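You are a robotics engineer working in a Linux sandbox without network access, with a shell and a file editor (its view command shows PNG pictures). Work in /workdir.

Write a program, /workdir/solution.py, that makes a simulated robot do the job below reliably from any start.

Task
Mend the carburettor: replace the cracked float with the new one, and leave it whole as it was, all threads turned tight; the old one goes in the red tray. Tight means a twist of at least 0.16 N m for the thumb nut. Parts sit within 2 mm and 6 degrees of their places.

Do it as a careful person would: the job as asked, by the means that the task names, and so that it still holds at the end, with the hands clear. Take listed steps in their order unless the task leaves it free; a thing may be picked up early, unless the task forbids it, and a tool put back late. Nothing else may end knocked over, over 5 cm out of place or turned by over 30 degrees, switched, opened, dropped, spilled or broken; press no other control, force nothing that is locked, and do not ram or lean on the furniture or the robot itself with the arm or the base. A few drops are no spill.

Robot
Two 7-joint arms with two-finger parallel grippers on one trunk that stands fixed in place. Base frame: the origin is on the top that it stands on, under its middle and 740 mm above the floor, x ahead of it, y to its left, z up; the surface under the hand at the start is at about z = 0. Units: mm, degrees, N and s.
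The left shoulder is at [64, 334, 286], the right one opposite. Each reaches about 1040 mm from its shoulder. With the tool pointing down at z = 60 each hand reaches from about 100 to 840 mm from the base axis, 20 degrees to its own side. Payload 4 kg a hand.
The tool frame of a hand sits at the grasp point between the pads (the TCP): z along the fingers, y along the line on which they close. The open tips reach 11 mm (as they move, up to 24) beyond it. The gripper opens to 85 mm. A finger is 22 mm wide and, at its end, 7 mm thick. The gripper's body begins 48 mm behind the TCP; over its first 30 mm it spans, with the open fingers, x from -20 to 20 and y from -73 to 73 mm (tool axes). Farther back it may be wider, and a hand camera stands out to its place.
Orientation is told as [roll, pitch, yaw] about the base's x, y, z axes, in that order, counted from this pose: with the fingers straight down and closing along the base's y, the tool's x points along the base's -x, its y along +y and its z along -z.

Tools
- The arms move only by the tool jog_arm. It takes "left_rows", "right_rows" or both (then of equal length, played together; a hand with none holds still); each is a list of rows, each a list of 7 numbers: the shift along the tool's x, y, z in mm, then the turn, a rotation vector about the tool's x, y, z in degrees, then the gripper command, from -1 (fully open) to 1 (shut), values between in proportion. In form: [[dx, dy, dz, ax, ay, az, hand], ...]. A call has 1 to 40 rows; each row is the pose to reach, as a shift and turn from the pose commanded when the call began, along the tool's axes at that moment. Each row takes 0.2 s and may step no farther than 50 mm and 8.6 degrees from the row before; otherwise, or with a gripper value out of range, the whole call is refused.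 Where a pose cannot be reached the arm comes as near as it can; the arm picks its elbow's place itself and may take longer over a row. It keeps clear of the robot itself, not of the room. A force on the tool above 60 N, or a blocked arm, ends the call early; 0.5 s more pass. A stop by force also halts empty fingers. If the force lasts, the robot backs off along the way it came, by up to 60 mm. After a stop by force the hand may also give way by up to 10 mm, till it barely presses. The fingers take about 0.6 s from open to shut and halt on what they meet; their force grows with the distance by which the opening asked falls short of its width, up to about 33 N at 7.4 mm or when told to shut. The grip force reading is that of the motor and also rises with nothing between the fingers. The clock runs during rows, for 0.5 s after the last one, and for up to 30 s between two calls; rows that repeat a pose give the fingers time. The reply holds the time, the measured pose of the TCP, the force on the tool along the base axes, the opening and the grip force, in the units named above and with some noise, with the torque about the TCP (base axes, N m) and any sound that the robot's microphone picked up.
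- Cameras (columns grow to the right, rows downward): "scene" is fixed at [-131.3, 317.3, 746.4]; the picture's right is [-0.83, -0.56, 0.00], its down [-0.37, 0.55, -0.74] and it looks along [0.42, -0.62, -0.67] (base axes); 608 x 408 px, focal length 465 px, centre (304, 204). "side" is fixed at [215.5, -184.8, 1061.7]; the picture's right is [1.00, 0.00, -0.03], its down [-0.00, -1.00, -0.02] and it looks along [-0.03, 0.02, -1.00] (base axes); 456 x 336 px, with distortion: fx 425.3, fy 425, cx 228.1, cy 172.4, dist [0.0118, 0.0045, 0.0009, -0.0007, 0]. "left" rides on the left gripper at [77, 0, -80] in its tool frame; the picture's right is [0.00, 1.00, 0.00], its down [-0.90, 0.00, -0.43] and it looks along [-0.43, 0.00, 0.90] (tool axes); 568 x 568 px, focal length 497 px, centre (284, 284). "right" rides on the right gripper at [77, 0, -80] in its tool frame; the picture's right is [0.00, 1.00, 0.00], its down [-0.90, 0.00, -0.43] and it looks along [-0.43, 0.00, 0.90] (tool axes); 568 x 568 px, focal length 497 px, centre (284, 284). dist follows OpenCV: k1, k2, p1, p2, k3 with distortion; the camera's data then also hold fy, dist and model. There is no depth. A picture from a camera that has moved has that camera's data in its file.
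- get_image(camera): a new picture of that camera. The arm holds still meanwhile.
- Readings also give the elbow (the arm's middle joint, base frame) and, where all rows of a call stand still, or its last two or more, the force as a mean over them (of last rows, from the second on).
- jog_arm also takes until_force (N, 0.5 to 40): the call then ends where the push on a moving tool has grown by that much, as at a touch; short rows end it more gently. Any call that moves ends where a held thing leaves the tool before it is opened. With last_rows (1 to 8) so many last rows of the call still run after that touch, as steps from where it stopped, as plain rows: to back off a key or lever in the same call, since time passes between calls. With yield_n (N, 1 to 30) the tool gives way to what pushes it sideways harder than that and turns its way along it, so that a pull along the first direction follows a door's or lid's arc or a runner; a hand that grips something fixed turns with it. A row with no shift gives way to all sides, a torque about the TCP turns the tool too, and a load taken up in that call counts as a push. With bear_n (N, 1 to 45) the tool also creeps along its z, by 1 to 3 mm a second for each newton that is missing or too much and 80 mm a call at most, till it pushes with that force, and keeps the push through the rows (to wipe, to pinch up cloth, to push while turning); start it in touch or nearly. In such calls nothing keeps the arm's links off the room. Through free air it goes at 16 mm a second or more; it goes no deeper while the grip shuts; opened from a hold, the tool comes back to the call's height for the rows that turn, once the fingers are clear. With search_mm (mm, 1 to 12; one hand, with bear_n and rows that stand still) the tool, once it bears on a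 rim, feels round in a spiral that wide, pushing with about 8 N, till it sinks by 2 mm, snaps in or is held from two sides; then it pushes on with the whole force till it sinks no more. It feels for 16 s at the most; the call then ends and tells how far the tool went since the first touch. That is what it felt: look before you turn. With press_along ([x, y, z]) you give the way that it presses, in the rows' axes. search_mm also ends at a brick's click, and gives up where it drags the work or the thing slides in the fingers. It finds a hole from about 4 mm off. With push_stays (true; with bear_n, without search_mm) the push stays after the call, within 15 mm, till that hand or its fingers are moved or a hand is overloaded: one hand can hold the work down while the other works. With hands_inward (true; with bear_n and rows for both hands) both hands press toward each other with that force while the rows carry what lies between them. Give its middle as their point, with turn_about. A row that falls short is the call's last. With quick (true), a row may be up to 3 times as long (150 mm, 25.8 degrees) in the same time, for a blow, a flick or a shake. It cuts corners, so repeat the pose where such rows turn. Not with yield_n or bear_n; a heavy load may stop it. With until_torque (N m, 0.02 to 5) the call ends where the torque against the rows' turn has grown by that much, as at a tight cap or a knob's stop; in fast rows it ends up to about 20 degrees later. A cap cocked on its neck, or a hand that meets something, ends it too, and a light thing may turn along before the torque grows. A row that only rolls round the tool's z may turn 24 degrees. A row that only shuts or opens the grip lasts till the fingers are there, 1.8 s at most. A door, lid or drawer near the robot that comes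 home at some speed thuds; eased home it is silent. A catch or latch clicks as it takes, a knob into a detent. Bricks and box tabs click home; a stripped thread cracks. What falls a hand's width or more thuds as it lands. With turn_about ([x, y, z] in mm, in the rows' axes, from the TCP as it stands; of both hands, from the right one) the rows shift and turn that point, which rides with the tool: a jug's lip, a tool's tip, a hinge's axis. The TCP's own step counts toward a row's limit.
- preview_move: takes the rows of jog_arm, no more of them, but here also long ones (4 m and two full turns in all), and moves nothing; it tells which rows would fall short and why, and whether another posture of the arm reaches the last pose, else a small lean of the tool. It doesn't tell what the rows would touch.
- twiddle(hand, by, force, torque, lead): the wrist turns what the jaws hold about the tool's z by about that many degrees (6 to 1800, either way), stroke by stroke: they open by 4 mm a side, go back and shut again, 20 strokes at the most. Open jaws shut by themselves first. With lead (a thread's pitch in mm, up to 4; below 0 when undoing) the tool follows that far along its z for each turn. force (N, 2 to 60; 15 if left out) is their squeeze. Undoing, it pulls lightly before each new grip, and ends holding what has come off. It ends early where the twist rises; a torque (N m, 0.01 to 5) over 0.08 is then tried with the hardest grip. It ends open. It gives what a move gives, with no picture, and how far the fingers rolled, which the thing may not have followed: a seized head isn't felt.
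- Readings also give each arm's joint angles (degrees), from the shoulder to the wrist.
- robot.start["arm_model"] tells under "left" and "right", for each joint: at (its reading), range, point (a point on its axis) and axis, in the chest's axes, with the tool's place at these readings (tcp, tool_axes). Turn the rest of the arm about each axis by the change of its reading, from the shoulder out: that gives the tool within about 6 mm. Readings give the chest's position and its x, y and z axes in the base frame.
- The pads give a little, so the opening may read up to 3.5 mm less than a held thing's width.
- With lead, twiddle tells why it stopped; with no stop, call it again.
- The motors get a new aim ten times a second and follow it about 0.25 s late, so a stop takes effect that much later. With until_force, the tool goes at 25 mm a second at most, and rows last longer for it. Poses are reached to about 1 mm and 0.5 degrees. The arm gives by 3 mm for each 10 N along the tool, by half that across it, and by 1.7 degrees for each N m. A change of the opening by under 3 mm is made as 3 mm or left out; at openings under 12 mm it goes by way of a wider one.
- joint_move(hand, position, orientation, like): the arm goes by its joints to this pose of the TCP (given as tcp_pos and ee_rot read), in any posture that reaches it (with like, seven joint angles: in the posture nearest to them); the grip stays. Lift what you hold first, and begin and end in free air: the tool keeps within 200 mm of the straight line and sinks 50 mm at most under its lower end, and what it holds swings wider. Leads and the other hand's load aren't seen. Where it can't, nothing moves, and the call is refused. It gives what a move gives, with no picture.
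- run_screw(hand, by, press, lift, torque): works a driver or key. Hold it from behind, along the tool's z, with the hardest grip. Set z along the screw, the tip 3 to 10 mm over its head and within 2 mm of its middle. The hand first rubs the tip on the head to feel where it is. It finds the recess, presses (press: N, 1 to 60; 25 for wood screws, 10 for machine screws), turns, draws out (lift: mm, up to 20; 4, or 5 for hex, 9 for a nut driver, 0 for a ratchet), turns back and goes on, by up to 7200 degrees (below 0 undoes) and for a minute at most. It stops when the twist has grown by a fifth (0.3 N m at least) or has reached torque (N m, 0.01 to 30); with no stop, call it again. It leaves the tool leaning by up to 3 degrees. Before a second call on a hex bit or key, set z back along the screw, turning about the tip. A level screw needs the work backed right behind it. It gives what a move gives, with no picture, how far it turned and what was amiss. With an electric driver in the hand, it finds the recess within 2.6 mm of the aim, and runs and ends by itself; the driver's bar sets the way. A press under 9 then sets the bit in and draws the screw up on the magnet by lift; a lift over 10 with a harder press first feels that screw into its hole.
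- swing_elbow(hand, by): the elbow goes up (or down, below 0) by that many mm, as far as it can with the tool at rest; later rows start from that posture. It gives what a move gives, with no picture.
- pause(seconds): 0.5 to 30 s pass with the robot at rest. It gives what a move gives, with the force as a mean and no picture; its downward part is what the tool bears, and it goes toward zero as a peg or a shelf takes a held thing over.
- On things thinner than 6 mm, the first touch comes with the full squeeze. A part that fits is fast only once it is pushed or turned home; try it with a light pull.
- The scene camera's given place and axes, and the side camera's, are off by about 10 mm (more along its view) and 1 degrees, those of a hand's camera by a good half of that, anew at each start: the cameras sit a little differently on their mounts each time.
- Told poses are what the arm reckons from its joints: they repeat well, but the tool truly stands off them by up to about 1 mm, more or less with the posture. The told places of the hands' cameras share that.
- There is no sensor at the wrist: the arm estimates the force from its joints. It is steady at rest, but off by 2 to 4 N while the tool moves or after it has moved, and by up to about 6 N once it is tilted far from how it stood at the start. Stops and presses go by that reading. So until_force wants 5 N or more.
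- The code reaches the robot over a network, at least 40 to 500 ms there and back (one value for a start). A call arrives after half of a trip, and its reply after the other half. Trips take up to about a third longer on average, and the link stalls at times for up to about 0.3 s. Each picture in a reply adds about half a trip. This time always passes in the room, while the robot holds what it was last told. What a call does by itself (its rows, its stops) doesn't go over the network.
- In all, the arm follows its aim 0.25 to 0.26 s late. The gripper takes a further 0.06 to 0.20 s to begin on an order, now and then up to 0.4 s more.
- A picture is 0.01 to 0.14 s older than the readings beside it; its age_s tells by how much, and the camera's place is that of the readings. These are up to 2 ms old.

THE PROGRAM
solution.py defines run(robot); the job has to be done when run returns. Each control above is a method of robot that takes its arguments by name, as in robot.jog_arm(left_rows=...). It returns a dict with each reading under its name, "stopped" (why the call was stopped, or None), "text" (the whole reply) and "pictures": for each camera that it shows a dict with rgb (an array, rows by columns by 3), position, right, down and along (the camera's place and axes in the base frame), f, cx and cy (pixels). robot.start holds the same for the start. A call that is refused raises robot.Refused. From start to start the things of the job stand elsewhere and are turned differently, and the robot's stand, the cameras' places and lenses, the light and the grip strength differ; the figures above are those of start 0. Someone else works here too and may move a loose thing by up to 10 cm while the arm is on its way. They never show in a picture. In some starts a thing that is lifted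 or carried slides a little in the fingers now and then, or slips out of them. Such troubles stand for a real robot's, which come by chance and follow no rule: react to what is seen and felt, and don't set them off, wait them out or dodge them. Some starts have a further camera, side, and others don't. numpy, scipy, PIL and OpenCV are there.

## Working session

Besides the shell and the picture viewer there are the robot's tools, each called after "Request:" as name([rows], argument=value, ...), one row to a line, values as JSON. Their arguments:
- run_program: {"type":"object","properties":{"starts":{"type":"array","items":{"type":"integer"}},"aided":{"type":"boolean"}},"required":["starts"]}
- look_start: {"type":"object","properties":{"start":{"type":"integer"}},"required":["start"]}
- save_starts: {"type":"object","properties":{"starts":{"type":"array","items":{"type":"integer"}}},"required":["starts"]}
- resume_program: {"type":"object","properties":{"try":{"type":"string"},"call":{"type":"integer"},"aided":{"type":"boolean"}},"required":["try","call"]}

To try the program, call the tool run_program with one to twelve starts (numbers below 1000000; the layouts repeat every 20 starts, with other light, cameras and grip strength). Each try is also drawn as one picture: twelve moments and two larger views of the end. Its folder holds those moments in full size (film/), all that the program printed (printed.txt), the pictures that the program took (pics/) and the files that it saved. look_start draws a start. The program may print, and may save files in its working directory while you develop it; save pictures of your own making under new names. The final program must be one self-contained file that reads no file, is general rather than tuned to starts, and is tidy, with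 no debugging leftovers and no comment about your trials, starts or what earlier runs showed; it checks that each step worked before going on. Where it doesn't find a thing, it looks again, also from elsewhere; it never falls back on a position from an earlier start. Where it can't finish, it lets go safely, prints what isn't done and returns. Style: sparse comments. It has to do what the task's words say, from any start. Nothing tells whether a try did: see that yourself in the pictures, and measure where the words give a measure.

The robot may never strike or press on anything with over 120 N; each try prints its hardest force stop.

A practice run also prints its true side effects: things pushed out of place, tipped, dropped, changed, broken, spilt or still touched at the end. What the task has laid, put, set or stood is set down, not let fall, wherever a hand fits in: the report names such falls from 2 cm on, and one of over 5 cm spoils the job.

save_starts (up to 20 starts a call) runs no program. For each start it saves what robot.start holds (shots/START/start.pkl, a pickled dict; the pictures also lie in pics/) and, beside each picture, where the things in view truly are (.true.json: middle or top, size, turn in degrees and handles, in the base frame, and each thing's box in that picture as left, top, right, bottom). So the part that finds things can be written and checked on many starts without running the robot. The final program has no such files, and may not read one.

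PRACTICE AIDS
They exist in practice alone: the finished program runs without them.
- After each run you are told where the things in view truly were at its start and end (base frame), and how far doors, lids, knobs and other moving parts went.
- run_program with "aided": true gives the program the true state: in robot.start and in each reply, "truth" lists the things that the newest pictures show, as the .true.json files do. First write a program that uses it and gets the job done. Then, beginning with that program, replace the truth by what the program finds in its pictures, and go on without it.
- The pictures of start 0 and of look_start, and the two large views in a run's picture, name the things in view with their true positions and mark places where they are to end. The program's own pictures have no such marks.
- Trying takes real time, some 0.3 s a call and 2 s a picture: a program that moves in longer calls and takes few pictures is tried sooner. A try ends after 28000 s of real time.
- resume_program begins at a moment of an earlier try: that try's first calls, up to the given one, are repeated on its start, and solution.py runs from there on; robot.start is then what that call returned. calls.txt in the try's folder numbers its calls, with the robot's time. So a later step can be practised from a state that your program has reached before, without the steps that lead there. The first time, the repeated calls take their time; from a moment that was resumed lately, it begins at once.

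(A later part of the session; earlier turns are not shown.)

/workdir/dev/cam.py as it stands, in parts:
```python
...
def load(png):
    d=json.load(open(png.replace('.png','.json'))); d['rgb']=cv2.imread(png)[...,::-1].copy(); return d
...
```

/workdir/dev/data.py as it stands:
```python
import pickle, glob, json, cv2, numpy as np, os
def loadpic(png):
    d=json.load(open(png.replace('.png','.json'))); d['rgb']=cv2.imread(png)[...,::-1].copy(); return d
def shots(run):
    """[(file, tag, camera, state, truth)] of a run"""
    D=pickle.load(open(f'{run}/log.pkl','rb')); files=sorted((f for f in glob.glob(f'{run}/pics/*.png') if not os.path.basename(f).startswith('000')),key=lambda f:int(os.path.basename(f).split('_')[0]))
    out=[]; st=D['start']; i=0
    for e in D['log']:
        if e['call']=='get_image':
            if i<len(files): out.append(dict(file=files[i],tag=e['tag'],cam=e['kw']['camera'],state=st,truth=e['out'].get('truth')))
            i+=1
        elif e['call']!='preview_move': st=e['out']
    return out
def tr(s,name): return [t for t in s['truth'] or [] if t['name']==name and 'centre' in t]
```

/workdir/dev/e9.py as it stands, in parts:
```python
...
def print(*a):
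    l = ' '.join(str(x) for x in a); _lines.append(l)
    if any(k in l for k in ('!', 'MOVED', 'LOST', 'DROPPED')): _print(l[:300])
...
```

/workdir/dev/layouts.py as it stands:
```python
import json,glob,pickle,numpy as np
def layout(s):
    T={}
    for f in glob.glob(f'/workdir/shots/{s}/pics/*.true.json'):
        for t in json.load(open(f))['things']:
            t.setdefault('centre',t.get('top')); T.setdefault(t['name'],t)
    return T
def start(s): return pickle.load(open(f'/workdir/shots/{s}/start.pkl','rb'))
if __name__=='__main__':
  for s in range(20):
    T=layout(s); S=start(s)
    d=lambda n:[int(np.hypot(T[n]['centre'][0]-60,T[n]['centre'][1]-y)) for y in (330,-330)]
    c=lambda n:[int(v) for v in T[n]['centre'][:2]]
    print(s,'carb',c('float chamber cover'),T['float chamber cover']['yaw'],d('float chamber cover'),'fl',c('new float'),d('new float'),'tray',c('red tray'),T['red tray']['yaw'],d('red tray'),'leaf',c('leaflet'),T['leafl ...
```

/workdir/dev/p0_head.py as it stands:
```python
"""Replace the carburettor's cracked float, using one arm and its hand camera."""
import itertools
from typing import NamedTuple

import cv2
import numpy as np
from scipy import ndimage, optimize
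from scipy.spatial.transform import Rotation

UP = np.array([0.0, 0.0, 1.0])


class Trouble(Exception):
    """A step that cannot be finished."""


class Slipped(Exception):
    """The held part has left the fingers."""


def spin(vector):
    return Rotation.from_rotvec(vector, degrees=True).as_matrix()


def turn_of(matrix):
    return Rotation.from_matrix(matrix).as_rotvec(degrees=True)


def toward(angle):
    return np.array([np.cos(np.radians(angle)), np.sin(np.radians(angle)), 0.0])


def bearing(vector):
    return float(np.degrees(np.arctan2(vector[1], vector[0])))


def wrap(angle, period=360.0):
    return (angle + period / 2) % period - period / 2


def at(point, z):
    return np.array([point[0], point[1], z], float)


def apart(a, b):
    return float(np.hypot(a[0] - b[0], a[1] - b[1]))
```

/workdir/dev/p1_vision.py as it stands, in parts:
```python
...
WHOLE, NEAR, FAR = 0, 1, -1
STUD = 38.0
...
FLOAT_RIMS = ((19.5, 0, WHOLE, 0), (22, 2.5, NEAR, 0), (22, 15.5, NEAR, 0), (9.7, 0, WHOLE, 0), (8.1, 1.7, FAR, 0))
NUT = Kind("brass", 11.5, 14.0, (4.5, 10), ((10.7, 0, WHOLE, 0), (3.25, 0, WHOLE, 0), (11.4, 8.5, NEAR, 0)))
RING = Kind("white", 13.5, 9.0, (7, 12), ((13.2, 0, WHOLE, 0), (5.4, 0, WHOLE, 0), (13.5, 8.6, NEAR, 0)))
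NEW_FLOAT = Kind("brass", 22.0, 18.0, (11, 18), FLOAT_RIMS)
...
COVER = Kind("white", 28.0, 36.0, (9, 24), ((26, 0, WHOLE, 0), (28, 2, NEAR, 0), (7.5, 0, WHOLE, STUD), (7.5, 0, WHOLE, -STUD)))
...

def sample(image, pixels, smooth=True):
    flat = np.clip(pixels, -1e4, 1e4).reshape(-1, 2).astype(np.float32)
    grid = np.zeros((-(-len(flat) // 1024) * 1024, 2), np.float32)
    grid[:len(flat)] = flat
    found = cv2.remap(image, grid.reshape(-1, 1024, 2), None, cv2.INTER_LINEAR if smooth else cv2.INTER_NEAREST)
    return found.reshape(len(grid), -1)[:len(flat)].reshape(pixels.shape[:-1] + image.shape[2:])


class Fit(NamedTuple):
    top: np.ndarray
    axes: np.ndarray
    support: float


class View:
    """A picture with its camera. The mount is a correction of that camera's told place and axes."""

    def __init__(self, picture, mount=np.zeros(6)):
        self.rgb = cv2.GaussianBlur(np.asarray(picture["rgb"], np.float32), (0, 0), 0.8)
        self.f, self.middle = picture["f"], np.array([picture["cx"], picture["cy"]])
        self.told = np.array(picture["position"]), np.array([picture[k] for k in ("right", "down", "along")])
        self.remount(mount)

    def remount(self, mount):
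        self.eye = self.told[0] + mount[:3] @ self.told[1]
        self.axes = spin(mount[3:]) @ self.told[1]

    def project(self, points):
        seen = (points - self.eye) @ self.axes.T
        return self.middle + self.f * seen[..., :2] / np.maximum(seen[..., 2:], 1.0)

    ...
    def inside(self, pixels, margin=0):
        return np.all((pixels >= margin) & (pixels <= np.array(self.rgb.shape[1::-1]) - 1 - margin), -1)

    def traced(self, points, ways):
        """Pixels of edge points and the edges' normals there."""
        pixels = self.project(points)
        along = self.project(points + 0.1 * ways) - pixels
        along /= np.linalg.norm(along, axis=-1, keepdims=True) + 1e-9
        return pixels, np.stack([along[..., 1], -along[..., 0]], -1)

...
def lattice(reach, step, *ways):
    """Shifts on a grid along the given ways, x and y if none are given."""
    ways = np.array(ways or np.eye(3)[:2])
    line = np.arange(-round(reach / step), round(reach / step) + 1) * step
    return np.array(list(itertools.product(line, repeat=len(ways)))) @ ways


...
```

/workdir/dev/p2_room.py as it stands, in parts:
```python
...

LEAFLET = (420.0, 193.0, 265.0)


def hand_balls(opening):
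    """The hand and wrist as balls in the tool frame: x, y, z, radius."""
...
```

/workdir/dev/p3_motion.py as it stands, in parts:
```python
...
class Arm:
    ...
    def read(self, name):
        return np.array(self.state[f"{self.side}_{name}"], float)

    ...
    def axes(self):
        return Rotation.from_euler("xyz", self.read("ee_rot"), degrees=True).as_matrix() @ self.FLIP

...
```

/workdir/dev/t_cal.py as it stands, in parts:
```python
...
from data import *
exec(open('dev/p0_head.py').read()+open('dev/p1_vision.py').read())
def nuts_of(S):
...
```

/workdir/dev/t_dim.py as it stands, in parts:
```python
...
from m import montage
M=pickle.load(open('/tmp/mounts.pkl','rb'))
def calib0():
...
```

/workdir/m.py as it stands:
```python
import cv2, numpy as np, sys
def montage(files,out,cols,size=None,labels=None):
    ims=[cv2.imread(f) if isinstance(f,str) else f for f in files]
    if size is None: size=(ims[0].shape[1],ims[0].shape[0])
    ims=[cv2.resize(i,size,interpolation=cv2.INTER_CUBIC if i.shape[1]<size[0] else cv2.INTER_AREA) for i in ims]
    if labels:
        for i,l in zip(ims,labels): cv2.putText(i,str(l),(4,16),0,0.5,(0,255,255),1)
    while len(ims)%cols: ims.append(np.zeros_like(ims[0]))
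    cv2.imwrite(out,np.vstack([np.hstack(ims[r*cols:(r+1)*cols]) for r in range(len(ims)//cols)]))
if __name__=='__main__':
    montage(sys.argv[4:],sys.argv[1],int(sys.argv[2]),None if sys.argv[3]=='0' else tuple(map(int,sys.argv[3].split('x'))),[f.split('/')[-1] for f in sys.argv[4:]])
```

```bash
cd /workdir; python3 - <<'E'
s=open('dev/p1_vision.py').read()
s=s.replace("((10.7, 0, WHOLE, 0), (3.25, 0, WHOLE, 0), (11.4, 8.5, NEAR, 0))","((10.75, 0, WHOLE, 0), (3.27, 0, WHOLE, 0), (11.4, 8.9, NEAR, 0))")
s=s.replace('''        self.remount(mount)

''','''        self.remount(mount)
        self.table = self.table_tint() if table is None else table
        self.labels = self.label()

''',1)
s=s.replace("def __init__(self, picture, mount=np.zeros(6)):","def __init__(self, picture, mount=np.zeros(6), table=None):")
s=s.replace('''    def traced(self''','''    def table_tint(self):
        """The commonest sandy tint where the table can be."""
        pixels = self.project(np.array([450.0, 0, 0]) + lattice(400, 8))
        seen = tint(sample(self.rgb, pixels[self.inside(pixels)]))
        seen = seen[(abs(seen[:, 0] - 0.15) < 0.2) & (abs(seen[:, 1] - 0.38) < 0.22) & (seen[:, 2] > 3.7)]
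        if len(seen) < 30:
            return np.array([0.12, 0.3, 4.8])
        usual = np.median(seen, 0)
        for _ in range(4):
            off = np.linalg.norm((seen - usual)[:, :2], axis=1)
            usual = np.median(seen[off <= max(0.08, off.min())], 0)
        return usual

    def label(self):
        warm, yellow, light = np.moveaxis(tint(self.rgb) - self.table, -1, 0)
        tests = {
            "red": (warm > 0.55) & (yellow < 0.2) & (light > -2.0),
            "brown": (warm > 0.2) & (yellow > 0.0) & (yellow < warm + 0.25) & (light < -0.6) & (light > -2.6),
            "brass": (warm > -0.2) & (warm < 0.6) & (light > -1.8) & ((yellow > 0.33) | (yellow > 0.14) & (light > 0.42)),
            "green": (warm < -0.3) & (yellow > -0.03),
            "white": (yellow < -0.105) & (abs(warm + 0.08) < 0.14) & (light > -0.75),
            "table": (abs(warm) < 0.09) & (yellow > -0.09) & (yellow < 0.2) & (light > -1.3)}
        return np.select(list(tests.values()), [COLOURS.index(name) for name in tests], 0).astype(np.uint8)

    def blank(self, points, radius):
        """Leave a row of balls out of the labels."""
        depths = (points - self.eye) @ self.axes[2]
        for pixel, depth in zip(self.project(points), depths):
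            if depth > 20 and abs(pixel).max() < 5000:
                cv2.circle(self.labels, (int(pixel[0]), int(pixel[1])), int(self.f * radius / depth), 0, -1)

    def colours(self, points):
        return sample(self.labels, self.project(points), smooth=False)

    def likeness(self, pattern, places, yaw):
        """How well the colours at each place match a pattern."""
        total = np.zeros(len(places))
        for points, worth in pattern:
            values = np.array([worth.get(name, 0.0) for name in COLOURS])
            total += values[self.colours(places[:, None] + points @ spin(UP * yaw).T)].mean(1)
        return total

    def traced(self''')
s=s.replace('''class Fit(NamedTuple)''','''def tint(rgb):
    """Red over green, green over blue and brightness, as logarithms."""
    red, green, blue = np.moveaxis(np.log(rgb + 4), -1, 0)
    return np.stack([red - green, green - blue, (red + green + blue) / 3], -1)


class Fit(NamedTuple)''')
s=s.replace('''def sample(''','''COLOURS = ("none", "table", "white", "green", "brass", "red", "brown")


def sample(''')
s+='''

# ---------------------------------------------------------------- colour patterns

LEAFLET = (420.0, 193.0, 265.0)
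TRAY = (140.0, 110.0, 28.0)


def hoop(radii, z, count=12, x=0.0):
    return np.array([toward(a) * r + [x, 0, z] for r in radii for a in np.arange(count) * 360 / count + 7 * r])


def border(half_x, half_y, z, count=7):
    line = np.linspace(-1, 1, count)
    return np.array([[u * half_x, v * half_y, z] for u in line for v in line if 1 in (abs(u), abs(v))])


def on_leaflet(sheet):
    """Points of the leaflet's face, given across (-1 to 1) and upward (0 to 1); it faces along x."""
    width, depth, height = LEAFLET
    return np.array([[-v * depth, u * width / 2, v * height] for u, v in sheet])


def part_pattern(kind):
    ends = [hoop([5.5], kind.height, 6, x) for x in (STUD, -STUD)] if kind is COVER else []
    face = {kind.colour: 1, "table": -1}
    return [(hoop(kind.face, kind.height), face), *((end, {kind.colour: 0.15}) for end in ends),
            (hoop([kind.radius + 4 + kind.height / 2], kind.height / 2, 20), {"table": 1, kind.colour: -1})]


CARB_PATTERN = [
    (border(48, 38, 6), {"green": 1.2, "table": -1}),
    (border(72, 62, 0), {"table": 1, "green": -1, "white": -0.4}),
    (hoop([8, 18], 120, 6), {"white": 0.5, "table": -0.5, "green": -0.5}),
    (np.vstack([hoop([7], 131, 6, x) for x in (STUD, -STUD)]), {"brass": 1})]
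TRAY_PATTERN = [
    (np.vstack([border(64, 49, 27), border(30, 25, 15, 3)]), {"red": 1, "table": -1}),
    (border(82, 67, 22), {"table": 0.7, "red": -1})]
LEAFLET_PATTERN = [
    (on_leaflet(itertools.product(np.linspace(-0.96, 0.96, 9), np.linspace(0.03, 0.97, 6))), {"white": 1, "table": -1.5, "green": 0.3}),
    (on_leaflet(itertools.product((0.5, 0.7, 0.9), (0.08, 0.2, 0.32))), {"green": 0.6}),
    (np.array([[x, y, 0] for x in (12, 30) for y in np.linspace(-200, 200, 9)]), {"table": 0.7, "white": -0.7}),
    (on_leaflet([(u, v) for u in (-1.07, 1.07) for v in np.linspace(0.1, 1, 6)] + [(u, 1.06) for u in np.linspace(-1, 1, 8)]), {"white": -0.7})]


class Match(NamedTuple):
    place: np.ndarray
    yaw: float
    score: float


def match(views, pattern, places, yaws=(0.0,), count=1):
    """The best distinct places for a pattern, scored by the mean over the views."""
    scores = np.array([np.mean([v.likeness(pattern, places, yaw) for v in views], 0) for yaw in yaws])
    found = []
    for _ in range(count):
        turn, index = np.unravel_index(np.argmax(scores), scores.shape)
        near = np.linalg.norm(places - places[index], axis=1) < 30
        best = scores[turn, index]
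        found.append(Match(places[near & (scores[turn] >= best - 0.03 * abs(best))].mean(0), float(yaws[turn]), float(best)))
        scores[:, near] = -9
    return found


def sharpen(views, pattern, found, reach, swing):
    for scale in (1, 1 / 3):
        yaws = found.yaw + np.linspace(-1, 1, 7) * swing * scale if swing else (found.yaw,)
        found = match(views, pattern, found.place + lattice(reach * scale, reach * scale / 5), yaws)[0]
    return found
'''
open('dev/p1_vision.py','w').write(s)
s=open('dev/p2_room.py').read().replace("LEAFLET = (420.0, 193.0, 265.0)\n\n\n","")
open('dev/p2_room.py','w').write(s)
E
cat > dev/t_coarse.py <<'E'
import sys,time; sys.path[:0]=['.','dev']
from t_cal import *
from layouts import layout,start
from m import montage
PAL=np.array([[0,0,0],[110,150,170],[255,255,255],[0,160,0],[0,200,255],[0,0,255],[20,60,120]],np.uint8)
def links(S,side):
    sh=np.array([60,330 if side=='left' else -330,286.]); p=np.array(S[side+'_tcp_pos']); e=np.array(S[side+'_elbow'])
    P=[at(sh,30),sh,e,p+UP*310,p+UP*60]
    return np.vstack([np.linspace(a,b,14) for a,b in zip(P,P[1:])])
if __name__=='__main__':
  np.set_printoptions(precision=0,suppress=True,linewidth=200); ims=[]
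  cases=[(s,f'shots/{s}/pics/000_scene.png',start(s)) for s in range(20)]+[(int(r.split('start')[1])%20,r+'/pics/000_scene.png',pickle.load(open(r+'/log.pkl','rb'))['start']) for r in sorted(glob.glob('runs/013*'))]
  for s,f,S in cases:
    t0=time.time(); T=layout(s); v=View(loadpic(f))
    for side in('left','right'): v.blank(links(S,side),55)
    ims.append(PAL[v.labels]); P=lambda n:at(T[n]['centre'],0)
    area=lambda step:[q for q in [np.array([480.,0,0])+lattice(760,step)]][0]
    def A(step): a=area(step); return a[(a[:,0]>20)&(a[:,0]<1000)]
    c=match([v],CARB_PATTERN,A(9),np.arange(0,180,22.5),2); c0=sharpen([v],CARB_PATTERN,c[0],9,15)
    off=c0.place-P('float chamber cover')
    l=match([v],LEAFLET_PATTERN,A(30),np.arange(0,360,12),1); l0=sharpen([v],LEAFLET_PATTERN,l[0],36,12)
    fac=T['leaflet']['yaw']-90; foot=P('leaflet')+toward(fac)*96.5
    t=match([v],TRAY_PATTERN,A(16),np.arange(0,180,30),1); t0_=sharpen([v],TRAY_PATTERN,t[0],16,20)
    fl=match([v],part_pattern(NEW_FLOAT),A(5),count=2)
    print(s,'carb',off[:2],f"{wrap(c0.yaw-T['float chamber cover']['yaw'],180):.0f} {c0.score:.2f}/{c[1].score:.2f}",'leaf',((l0.place-foot-off)@spin(UP*fac))[:2],f'{wrap(l0.yaw-fac):.0f} {l0.score:.2f}','tray',(t0_.place-P('red tray')-off)[:2],f"{wrap(t0_.yaw-T['red tray']['yaw'],180):.0f} {t0_.score:.2f}",'float',(fl[0].place-P('new float')-off)[:2],f'{fl[0].score:.2f}/{fl[1].score:.2f}',f'{time.time()-t0:.1f}s')
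  montage(ims[:12],'/tmp/m1.png',4,(456,306))
E
python3 dev/t_coarse.py
```

```text
0 carb [ 11. -15.] -7 3.05/1.35 leaf [-2.  8.] -1 1.41 tray [ 3. -5.] 1 1.28 float [-5.  7.] 2.00/1.10 1.4s
1 carb [-3.  4.] -7 3.25/1.47 leaf [-2. -2.] -1 1.60 tray [2. 3.] 3 1.52 float [-5. -2.] 2.00/0.95 1.2s
2 carb [-14.  20.] -3 3.14/1.27 leaf [ -2. -21.] -6 1.50 tray [0. 9.] -3 1.67 float [ 1. -6.] 2.00/1.02 1.3s
3 carb [-14.  14.] 2 3.13/1.38 leaf [-2.  7.] 1 1.60 tray [4. 3.] -0 1.58 float [ 5. -4.] 2.00/0.95 1.2s
4 carb [4. 0.] 2 3.25/1.52 leaf [-1. -4.] 2 1.70 tray [5. 1.] -4 1.70 float [6. 0.] 2.00/1.04 1.2s
5 carb [-8. 22.] 2 3.14/1.41 leaf [-4.  3.] 1 1.67 tray [1. 4.] 3 1.64 float [0. 3.] 2.00/1.30 1.2s
6 carb [-7. 11.] 2 3.02/1.50 leaf [-7. 11.] 3 1.82 tray [  8. -13.] -1 1.44 float [-0. -2.] 1.70/1.08 1.2s
7 carb [ -5. -12.] 0 3.04/1.34 leaf [-125.  290.] 53 1.17 tray [ 8. -2.] 3 1.70 float [0. 1.] 2.00/0.84 1.2s
8 carb [11. -8.] -3 2.92/1.08 leaf [247. 570.] -79 0.70 tray [3. 2.] -3 1.67 float [ 1. -2.] 1.96/0.82 1.2s
9 carb [30. -7.] 0 2.95/1.24 leaf [ -2. -11.] 0 1.60 tray [-4.  6.] -2 1.67 float [4. 1.] 1.95/0.92 1.2s
10 carb [1. 8.] 0 3.12/1.69 leaf [-6. -8.] -4 1.67 tray [2. 3.] 1 1.70 float [-1.  3.] 2.00/1.10 1.3s
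11 carb [ 5. -8.] -8 3.12/1.53 leaf [-8.  8.] 1 1.52 tray [ 3. -2.] -4 1.16 float [5. 5.] 2.00/1.06 1.3s
12 carb [  1. -48.] 0 3.03/1.28 leaf [ -3. -20.] -3 1.75 tray [-1. 11.] -2 1.61 float [8. 7.] 1.82/1.09 1.2s
13 carb [ 1. 18.] -5 3.12/1.59 leaf [-18. -19.] 1 1.76 tray [ 5. -3.] -4 1.70 float [ 3. -1.] 2.00/1.08 1.1s
14 carb [ 3. 14.] 0 3.02/1.24 leaf [ 2. 12.] -0 1.47 tray [1. 5.] -2 1.58 float [-12.  -3.] 2.00/1.06 1.2s
15 carb [ 9. 13.] -3 3.03/1.48 leaf [-10.  17.] 2 1.36 tray [3. 3.] -2 1.48 float [ 484. -373.] 1.05/0.88 1.2s
16 carb [ 21. -21.] -3 3.05/1.62 leaf [-16.  96.] 5 1.25 tray [-6. 11.] -6 1.35 float [ 113. -311.] 1.38/1.03 1.3s
17 carb [-4. -1.] -3 3.19/1.29 leaf [-2. 58.] 1 1.32 tray [-0.  4.] 0 1.64 float [ 1. -3.] 2.00/1.12 1.2s
18 carb [-9.  9.] 3 3.13/1.46 leaf [ 8. 62.] 2 1.18 tray [-1.  3.] -0 1.67 float [-4. -4.] 2.00/0.91 1.4s
19 carb [  2. -28.] -2 3.02/1.38 leaf [32. -1.] 7 1.11 tray [-0.  2.] -2 1.70 float [0. 3.] 2.00/0.86 1.2s
1 carb [22. -9.] 0 3.19/1.46 leaf [-12.  -2.] -1 1.47 tray [ 4. -4.] -1 1.58 float [2. 4.] 2.00/0.93 1.3s
2 carb [ 0. 18.] 5 3.19/1.60 leaf [ -7. -10.] -5 1.54 tray [-5.  8.] -9 1.36 float [-1. -2.] 1.75/1.21 1.2s
5 carb [-2.  3.] 3 3.15/1.47 leaf [-5.  3.] -3 1.60 tray [1. 3.] 0 1.64 float [ 1. -2.] 2.00/1.04 1.2s
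7 carb [13. -5.] 5 3.05/1.21 leaf [-160.  322.] 54 1.11 tray [-3.  4.] -1 1.67 float [-1.  4.] 2.00/0.96 1.2s
8 carb [-24.  -8.] 5 3.10/1.19 leaf [-10.   9.] -1 1.60 tray [-7. -3.] -1 1.33 float [ 3. 12.] 2.00/1.07 1.3s
9 carb [-2. -7.] -3 3.03/1.37 leaf [ 541. -239.] 164 1.29 tray [ 2. -1.] -2 1.58 float [-5. -1.] 1.90/1.11 1.2s
10 carb [ -6. -14.] -5 3.10/1.64 leaf [-3. 13.] -4 1.47 tray [-9.  2.] -2 1.41 float [1. 2.] 2.00/0.88 1.3s
11 carb [ 9. -2.] -2 3.27/1.37 leaf [0. 9.] 1 1.63 tray [ 6. -1.] -4 1.45 float [-6. -2.] 2.00/1.04 1.2s
13 carb [-24.  13.] -2 3.17/1.86 leaf [-13. -14.] 1 1.66 tray [20. -2.] -78 1.09 float [ 3. -1.] 2.00/1.17 1.2s
15 carb [22. 26.] -2 2.80/1.14 leaf [ 26. 363.] -80 0.70 tray [ -1. -13.] -2 1.67 float [6. 4.] 2.00/1.00 1.2s
18 carb [ 5. -1.] 0 2.98/1.17 leaf [-11. -16.] -3 1.55 tray [ 3. -5.] -5 1.70 float [5. 1.] 1.86/1.21 1.1s
19 carb [  8. -20.] 0 3.10/1.55 leaf [-10. -21.] 1 1.45 tray [-0. -1.] -2 1.58 float [-4.  5.] 1.91/0.97 1.1s
```

View /tmp/m1.png

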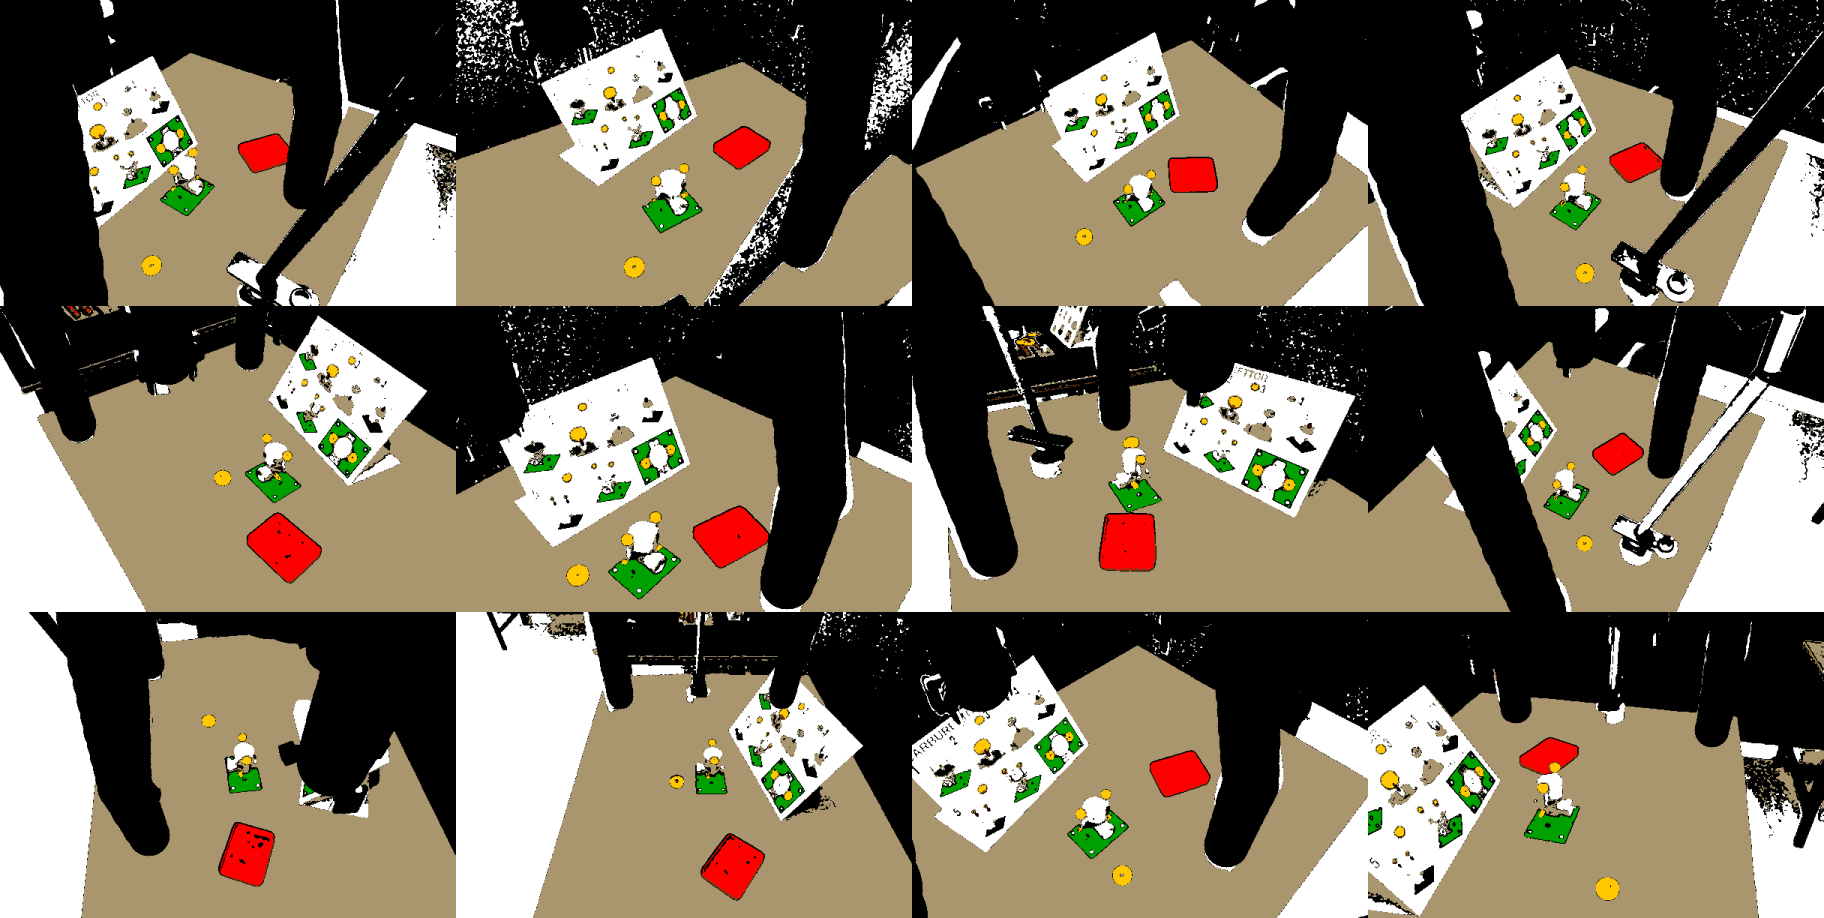

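```bash
cd /workdir; python3 - <<'E'
import sys; sys.path[:0]=['.','dev']
from data import *; from m import montage
R=sorted(glob.glob('runs/013*'))
F=[[s for s in shots(r) if s['tag']=='scene'][0]['file'] for r in R]
montage(F,'/tmp/m1.png',4,(456,306),[f[5:16] for f in F])
F=[s['file'] for r in (R[3],R[5],R[7],R[10]) for s in shots(r)[:6]]
montage(F,'/tmp/m2.png',6,(304,304),[f[5:16] for f in F])
E
```

```text
(no output)
```

View /tmp/m1.png

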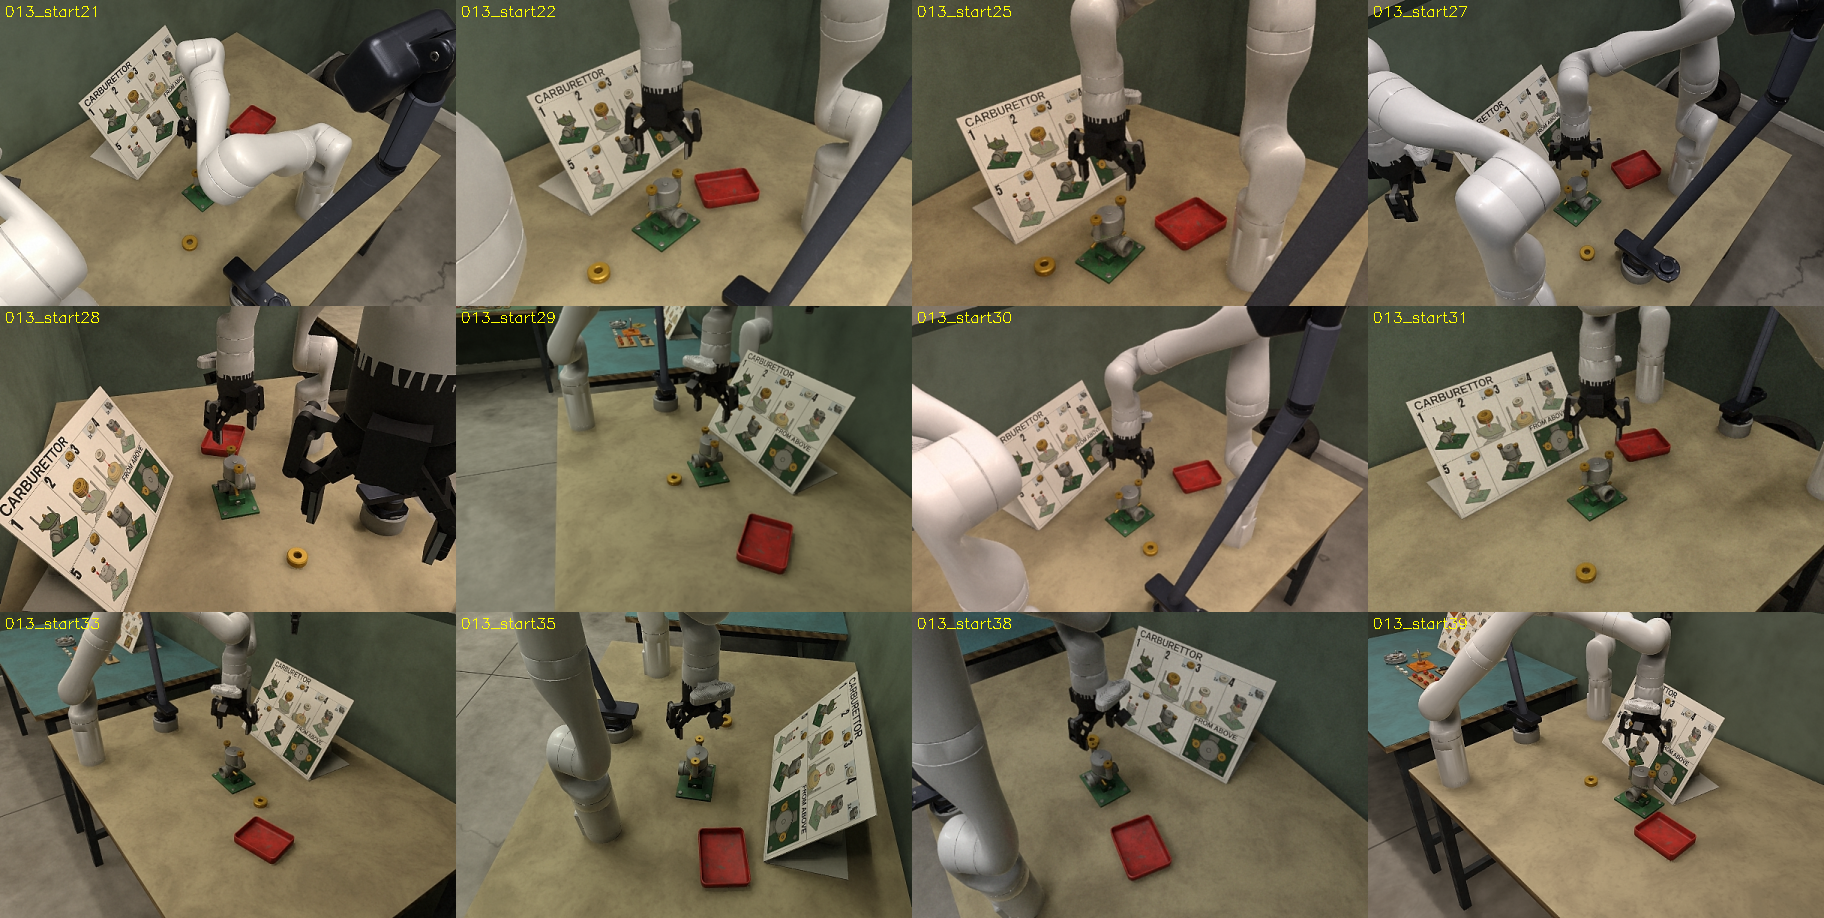

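View /tmp/m2.png

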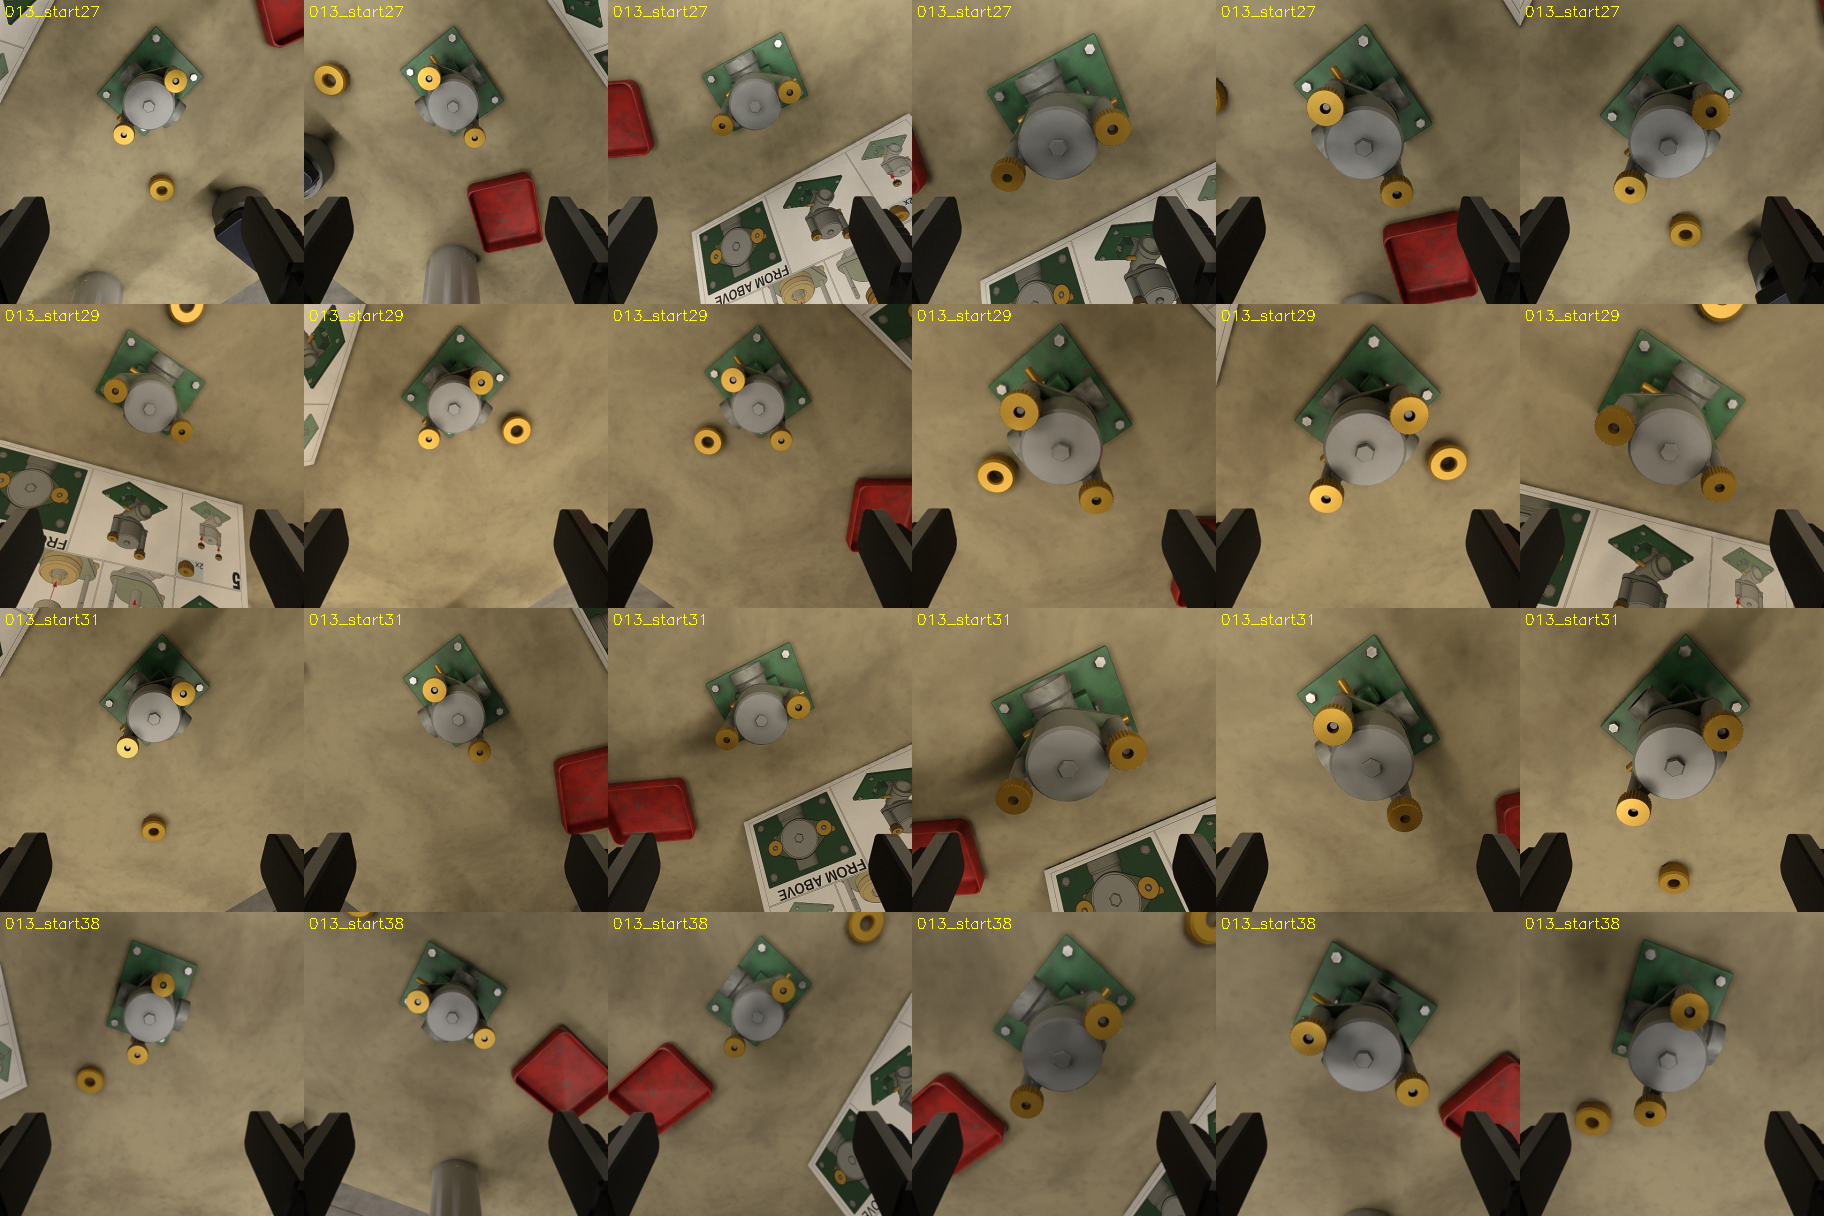

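```bash
cd /workdir; cat > dev/t_leaf.py <<'E'
from t_coarse import *
M=pickle.load(open('/tmp/mounts.pkl','rb'))
def leaflet(views,carb):
    places=carb+lattice(440,22); places=places[np.linalg.norm(places-carb,axis=1)>80]
    best=None
    for yaw in np.arange(0,360,9):
        d=carb-places; ahead=d@toward(yaw); p=places[(ahead>60)&(abs(d@toward(yaw+90))<330)]
        m=match(views,LEAFLET_PATTERN,p,(yaw,))[0]
        if best is None or m.score>best.score: best=m
    return sharpen(views,LEAFLET_PATTERN,best,30,9)
np.set_printoptions(precision=0,suppress=True,linewidth=200)
cases=[(s,f'shots/{s}',start(s)) for s in range(20)]+[(int(r.split('start')[1])%20,r,pickle.load(open(r+'/log.pkl','rb'))['start']) for r in sorted(glob.glob('runs/01[23]*'))]
for s,r,S in cases:
    t0=time.time(); T=layout(s); P=lambda n:at(T[n]['centre'],0); V=[View(loadpic(f'{r}/pics/000_{c}.png')) for c in('scene','left','right')]
    c=match(V[:1],CARB_PATTERN,P('float chamber cover')+lattice(80,8),np.arange(0,180,22.5))[0]
    for side in('left','right'): V[0].blank(links(S,side),50)
    fac=T['leaflet']['yaw']-90; foot=P('leaflet')+toward(fac)*96.5
    rep=lambda l:f"{((l.place-foot)@spin(UP*fac))[:2]} {wrap(l.yaw-fac):.0f} {l.score:.2f}"
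    out=rep(leaflet(V,c.place))
    if r in M:
        Sh=shots(r); H=[View(loadpic(x['file']),M[r][0]) for x in Sh[:6]]; x=[x for x in Sh if x['tag']=='scene'][0]; v=View(loadpic(x['file']))
        for side in('left','right'): v.blank(links(x['state'],side),50)
        v.eye=v.eye+P('float chamber cover')-c.place; V[0].eye=v.eye
        out+=' | '+rep(leaflet(H[:3]+[v,V[0]],P('float chamber cover')))+' hand only '+rep(leaflet(H[:3],P('float chamber cover')))
        tt=np.array([View(loadpic(x['file'])).table for x in Sh if x['cam']!='scene'][:22]); out+=' tint range '+str(np.round(np.ptp(tt,0)*100))
    print(r[-8:],out,f'{time.time()-t0:.1f}')
E
cd /workdir; python3 dev/t_leaf.py
```

```text
shots/0 [ -7. -11.] 1 0.78 0.5
shots/1 [-1. -5.] -2 0.89 0.5
shots/2 [  3. -15.] -1 0.81 0.4
shots/3 [ 2. -4.] 0 1.02 0.4
shots/4 [-0. 45.] -2 0.85 0.4
shots/5 [ -0. -16.] 1 0.96 0.4
shots/6 [-2. -3.] 0 1.13 0.4
shots/7 [4. 6.] 1 1.14 0.5
shots/8 [10. 32.] 10 0.62 0.5
shots/9 [14. 12.] 3 1.06 0.5
shots/10 [-4. -9.] -1 1.11 0.5
shots/11 [ -2. -10.] -1 1.00 0.5
shots/12 [6. 5.] -2 1.29 0.5
shots/13 [8. 4.] 1 0.79 0.5
shots/14 [23. 10.] 1 0.83 0.5
shots/15 [-2.  1.] 3 0.81 0.5
shots/16 [-0. -6.] -2 0.82 0.5
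shots/17 [ 0. -5.] 0 1.27 0.5
shots/18 [3. 2.] 1 1.01 0.5
shots/19 [  2. -25.] 1 0.90 0.5
_start14 [23. 10.] 1 0.83 | [2. 6.] 0 0.87 hand only [ 46. -12.] 17 0.50 tint range [ 3.  3. 46.] 3.2
2_start3 [ 2. -4.] 0 1.02 | [-0. 11.] 1 0.92 hand only [ 4. -7.] 0 0.71 tint range [ 2.  6. 49.] 3.2
2_start4 [-0. 45.] -2 0.85 | [ -8. -10.] 0 1.00 hand only [ 1. 42.] -2 0.67 tint range [ 1.  3. 33.] 3.1
2_start6 [-2. -3.] 0 1.13 | [-2.  8.] 1 0.97 hand only [  7. -10.] -1 0.44 tint range [ 2.  4. 40.] 3.1
_start21 [-2. 11.] 2 0.95 | [ -6. -35.] 1 0.78 hand only [ -1. -69.] 4 0.50 tint range [ 1.  3. 22.] 3.2
_start22 [1. 5.] 1 1.10 | [-4. -6.] -1 0.90 hand only [2. 9.] 1 0.67 tint range [ 1.  3. 34.] 3.1
_start25 [-1. -3.] 1 1.05 | [  1. -35.] -1 0.88 hand only [  4. -50.] 0 0.60 tint range [ 3.  7. 54.] 3.2
_start27 [-2.  4.] 0 0.84 | [  3. -31.] 1 0.67 hand only [  0. -26.] 2 0.72 tint range [ 1.  6. 54.] 3.3
_start28 [ 9. 23.] -2 0.86 | [-3. 56.] 1 0.79 hand only [63. 20.] 22 0.55 tint range [ 1.  3. 21.] 3.1
_start29 [  4. -17.] -1 0.97 | [  0. -10.] 0 1.02 hand only [   1. -107.] 1 0.78 tint range [ 2.  4. 34.] 3.2
_start30 [-3.  1.] 0 1.05 | [1. 2.] -1 0.87 hand only [49. 30.] 21 0.51 tint range [ 2.  4. 37.] 3.3
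_start31 [2. 0.] 0 1.04 | [-2.  7.] 0 0.98 hand only [4. 5.] 0 0.61 tint range [ 2.  4. 29.] 3.3
_start33 [ 11. -24.] 1 0.81 | [ 1. -7.] -2 0.90 hand only [ 4. -5.] -1 0.52 tint range [ 2.  6. 41.] 3.3
_start35 [-273.  334.] -12 0.31 | [0. 3.] -2 0.75 hand only [-1. 11.] 3 0.60 tint range [ 2.  5. 29.] 3.1
_start38 [ -9. -16.] -1 0.93 | [ -3. -10.] -2 0.88 hand only [ 5. -7.] -1 0.52 tint range [ 2.  4. 46.] 3.0
_start39 [ 6. -9.] 1 0.89 | [  1. -17.] 3 1.00 hand only [2. 3.] 1 0.98 tint range [ 1.  3. 24.] 3.4
```

```bash
cd /workdir; cat dev/e8.py; cut -c1-330 runs/011_start0/printed.txt | sed 's/new float.*cover[^;]*;//' | head -60; python3 - <<'E'
import pickle,glob
for r in sorted(glob.glob('runs/01[23]*')):
    L=pickle.load(open(r+'/log.pkl','rb'))['log']
    f=[max(e['out'].get('left_finger_force',0),e['out'].get('right_finger_force',0)) for e in L]
    print(r[-7:],max(f),end='; ')
E
```

```text
def ny(sh,A):
    A.pic(); return [(t['centre'],t['yaw']) for t in things(sh['last'],'thumb nut')][0]
def meanT(A,n=1):
    A.call('pause',seconds=1.0); return A.get('wrist_torque')[2]
def run(robot):
    sh={'last':robot.start}
    if 'right_tcp_pos' not in robot.start: sh['last']={**robot.start,**robot.pause(seconds=0.5)}
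    A=Arm(robot,'right',sh); A.o=sh['last']; A.g=1-2*31/85
    A.move([319.9,-111.9,146.8],down(-120))
    print(ny(sh,A))
    for tq in (0.1,0.16,0.2,0.25,0.35,0.6):
        A.call('twiddle',hand='right',by=120,force=20,lead=1.0,torque=tq); A.show('tw %g'%tq); A.sync()
        print(ny(sh,A))
    for z in (146.8,145.3,148.5):
        A.grip(31); A.move([319.9,-111.9,z],down(-120))
        A.grip(0); a=meanT(A); A.roll(40,astep=4); b=A.get('wrist_torque')[2]; b2=meanT(A); A.show(); A.grip(31); c=meanT(A)
        print('z',z,'T',a,b,b2,c,ny(sh,A))
        A.move([319.9,-111.9,z],down(-120))
        A.grip(0); a=meanT(A); A.roll(40,astep=20); b=A.get('wrist_torque')[2]; b2=meanT(A); A.show(); A.grip(31); c=meanT(A)
        print('z',z,'fast T',a,b,b2,c,ny(sh,A))
([320.0, -112.0, 127.0], 90.0)
tw 0.1 t 637.6 [319.6, -112.3, 146.4] [0.1, 0.2, -140.5] err [-0.3 -0.4 -0.4] F [1.3, 1.1, 0.2] T [-0.06, 0.02, 0.15] w 34.4 0.0 J [6, 24, -45, 119, 24, 46, -25] | fingers rolled: 22.0 | strokes: 2 | stopped: the twist at the wrist rose to the torque asked for
([320.0, -112.0, 127.0], 70.0)
tw 0.16 t 649.2 [320.0, -112.2, 146.2] [0.1, 0.2, -154.2] err [ 0.4  0.1 -0.2] F [0.0, 1.0, 0.1] T [0.01, 0.04, 0.19] w 34.4 0.1 J [9, 23, -40, 119, 20, 45, -36] | fingers rolled: 2.0 | strokes: 2 | stopped: the twist at the wrist rose to the torque asked for
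([320.0, -112.0, 127.0], 60.0)
tw 0.2 t 660.6 [319.9, -112.2, 146.2] [0.1, 0.2, -154.0] err [-0.1  0.   0. ] F [1.7, 2.3, -0.2] T [-0.21, 0.14, 0.36] w 34.4 0.0 J [9, 22, -39, 119, 20, 45, -35] | fingers rolled: 0.0 | strokes: 2 | stopped: the twist at the wrist rose to the torque asked for
([320.0, -112.0, 127.0], 59.0)
tw 0.25 t 668.7 [319.8, -112.4, 145.8] [-0.2, -0.1, 86.2] err [-0.1 -0.2 -0.4] F [0.4, -0.6, -0.7] T [0.15, -0.06, 0.28] w 34.4 0.0 J [42, 17, 2, 120, -1, 42, -133] | fingers rolled: 120.0 | strokes: 2
([320.0, -112.0, 127.0], 58.0)
tw 0.35 t 687.7 [319.0, -111.2, 144.3] [0.0, -0.1, 86.5] err [-0.8  1.2 -1.5] F [0.5, 1.3, 1.7] T [-0.07, 0.26, 0.12] w 34.4 0.1 J [85, 26, 60, 122, -30, 49, -100] | fingers rolled: 120.0 | strokes: 3
([320.0, -112.0, 127.0], 56.0)
tw 0.6 t 706.9 [319.7, -112.8, 144.2] [0.0, -0.3, 86.5] err [ 0.7 -1.6 -0.1] F [1.2, 1.6, 0.9] T [-0.16, 0.14, 0.25] w 34.4 0.1 J [84, 26, 60, 122, -30, 49, -100] | fingers rolled: 120.0 | strokes: 3
([320.0, -112.0, 127.0], 55.0)
 t 719.6 [320.5, -112.0, 146.7] [0.0, -0.3, -159.7] err [ 0.6 -0.1 -0.1] F [0.6, -0.3, 1.8] T [-0.19, 0.21, 0.19] w 22.5 32.8 J [62, 19, 28, 120, -13, 44, -5] | 
z 146.8 T 0.06 0.62 0.19 0.27 ([320.0, -112.0, 127.0], 55.0)
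 t 729.0 [320.7, -111.6, 147.3] [-0.1, 0.3, -159.6] err [0.8 0.3 0.5] F [3.1, 0.5, 4.7] T [0.03, 0.1, 0.15] w 22.5 32.8 J [78, 22, 50, 121, -23, 46, 6] | 
z 146.8 fast T 0.24 0.23 0.15 0.28 ([320.0, -112.0, 127.0], 55.0)
 t 741.2 [319.9, -112.1, 144.4] [0.0, -0.2, -159.8] err [ 0.  -0.2 -0.9] F [0.4, 1.0, -2.1] T [0.17, -0.3, 0.37] w 22.5 33.0 J [76, 22, 48, 121, -23, 46, 6] | 
z 145.3 T 0.38 0.25 0.37 0.29 ([320.0, -112.0, 127.0], 54.0)
 t 751.2 [318.6, -112.7, 144.5] [0.0, -0.3, -159.8] err [-1.3 -0.8 -0.8] F [-0.7, -0.7, 0.3] T [-0.27, 0.08, 0.54] w 22.5 32.4 J [89, 30, 68, 122, -35, 53, 20] | 
z 145.3 fast T 0.25 0.48 0.54 0.31 ([320.0, -112.0, 127.0], 54.0)
 t 762.8 [320.3, -111.7, 148.7] [0.2, -0.1, -159.7] err [0.4 0.2 0.2] F [1.4, -0.1, 1.3] T [0.19, 0.18, 0.25] w 22.5 32.7 J [89, 29, 68, 121, -34, 53, 18] | 
z 148.5 T 0.24 0.46 0.25 0.22 ([320.0, -112.0, 127.0], 54.0)
 t 772.2 [318.7, -112.5, 149.0] [0.1, -0.4, -160.0] err [-1.2 -0.6  0.5] F [-1.7, -1.6, 2.7] T [0.05, 0.25, 0.32] w 22.5 32.6 J [95, 40, 84, 121, -45, 63, 32] | 
z 148.5 fast T 0.51 0.46 0.32 0.24 ([320.0, -112.0, 127.0], 53.0)
start14 41.4; _start3 39.2; _start4 37.4; _start6 45.3; start21 36.3; start22 41.1; start25 41.3; start27 36.3; start28 41.1; start29 45.3; start30 40.2; start31 43.4; start33 43.4; start35 38.3; start38 34.2; start39 34.2; 
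```

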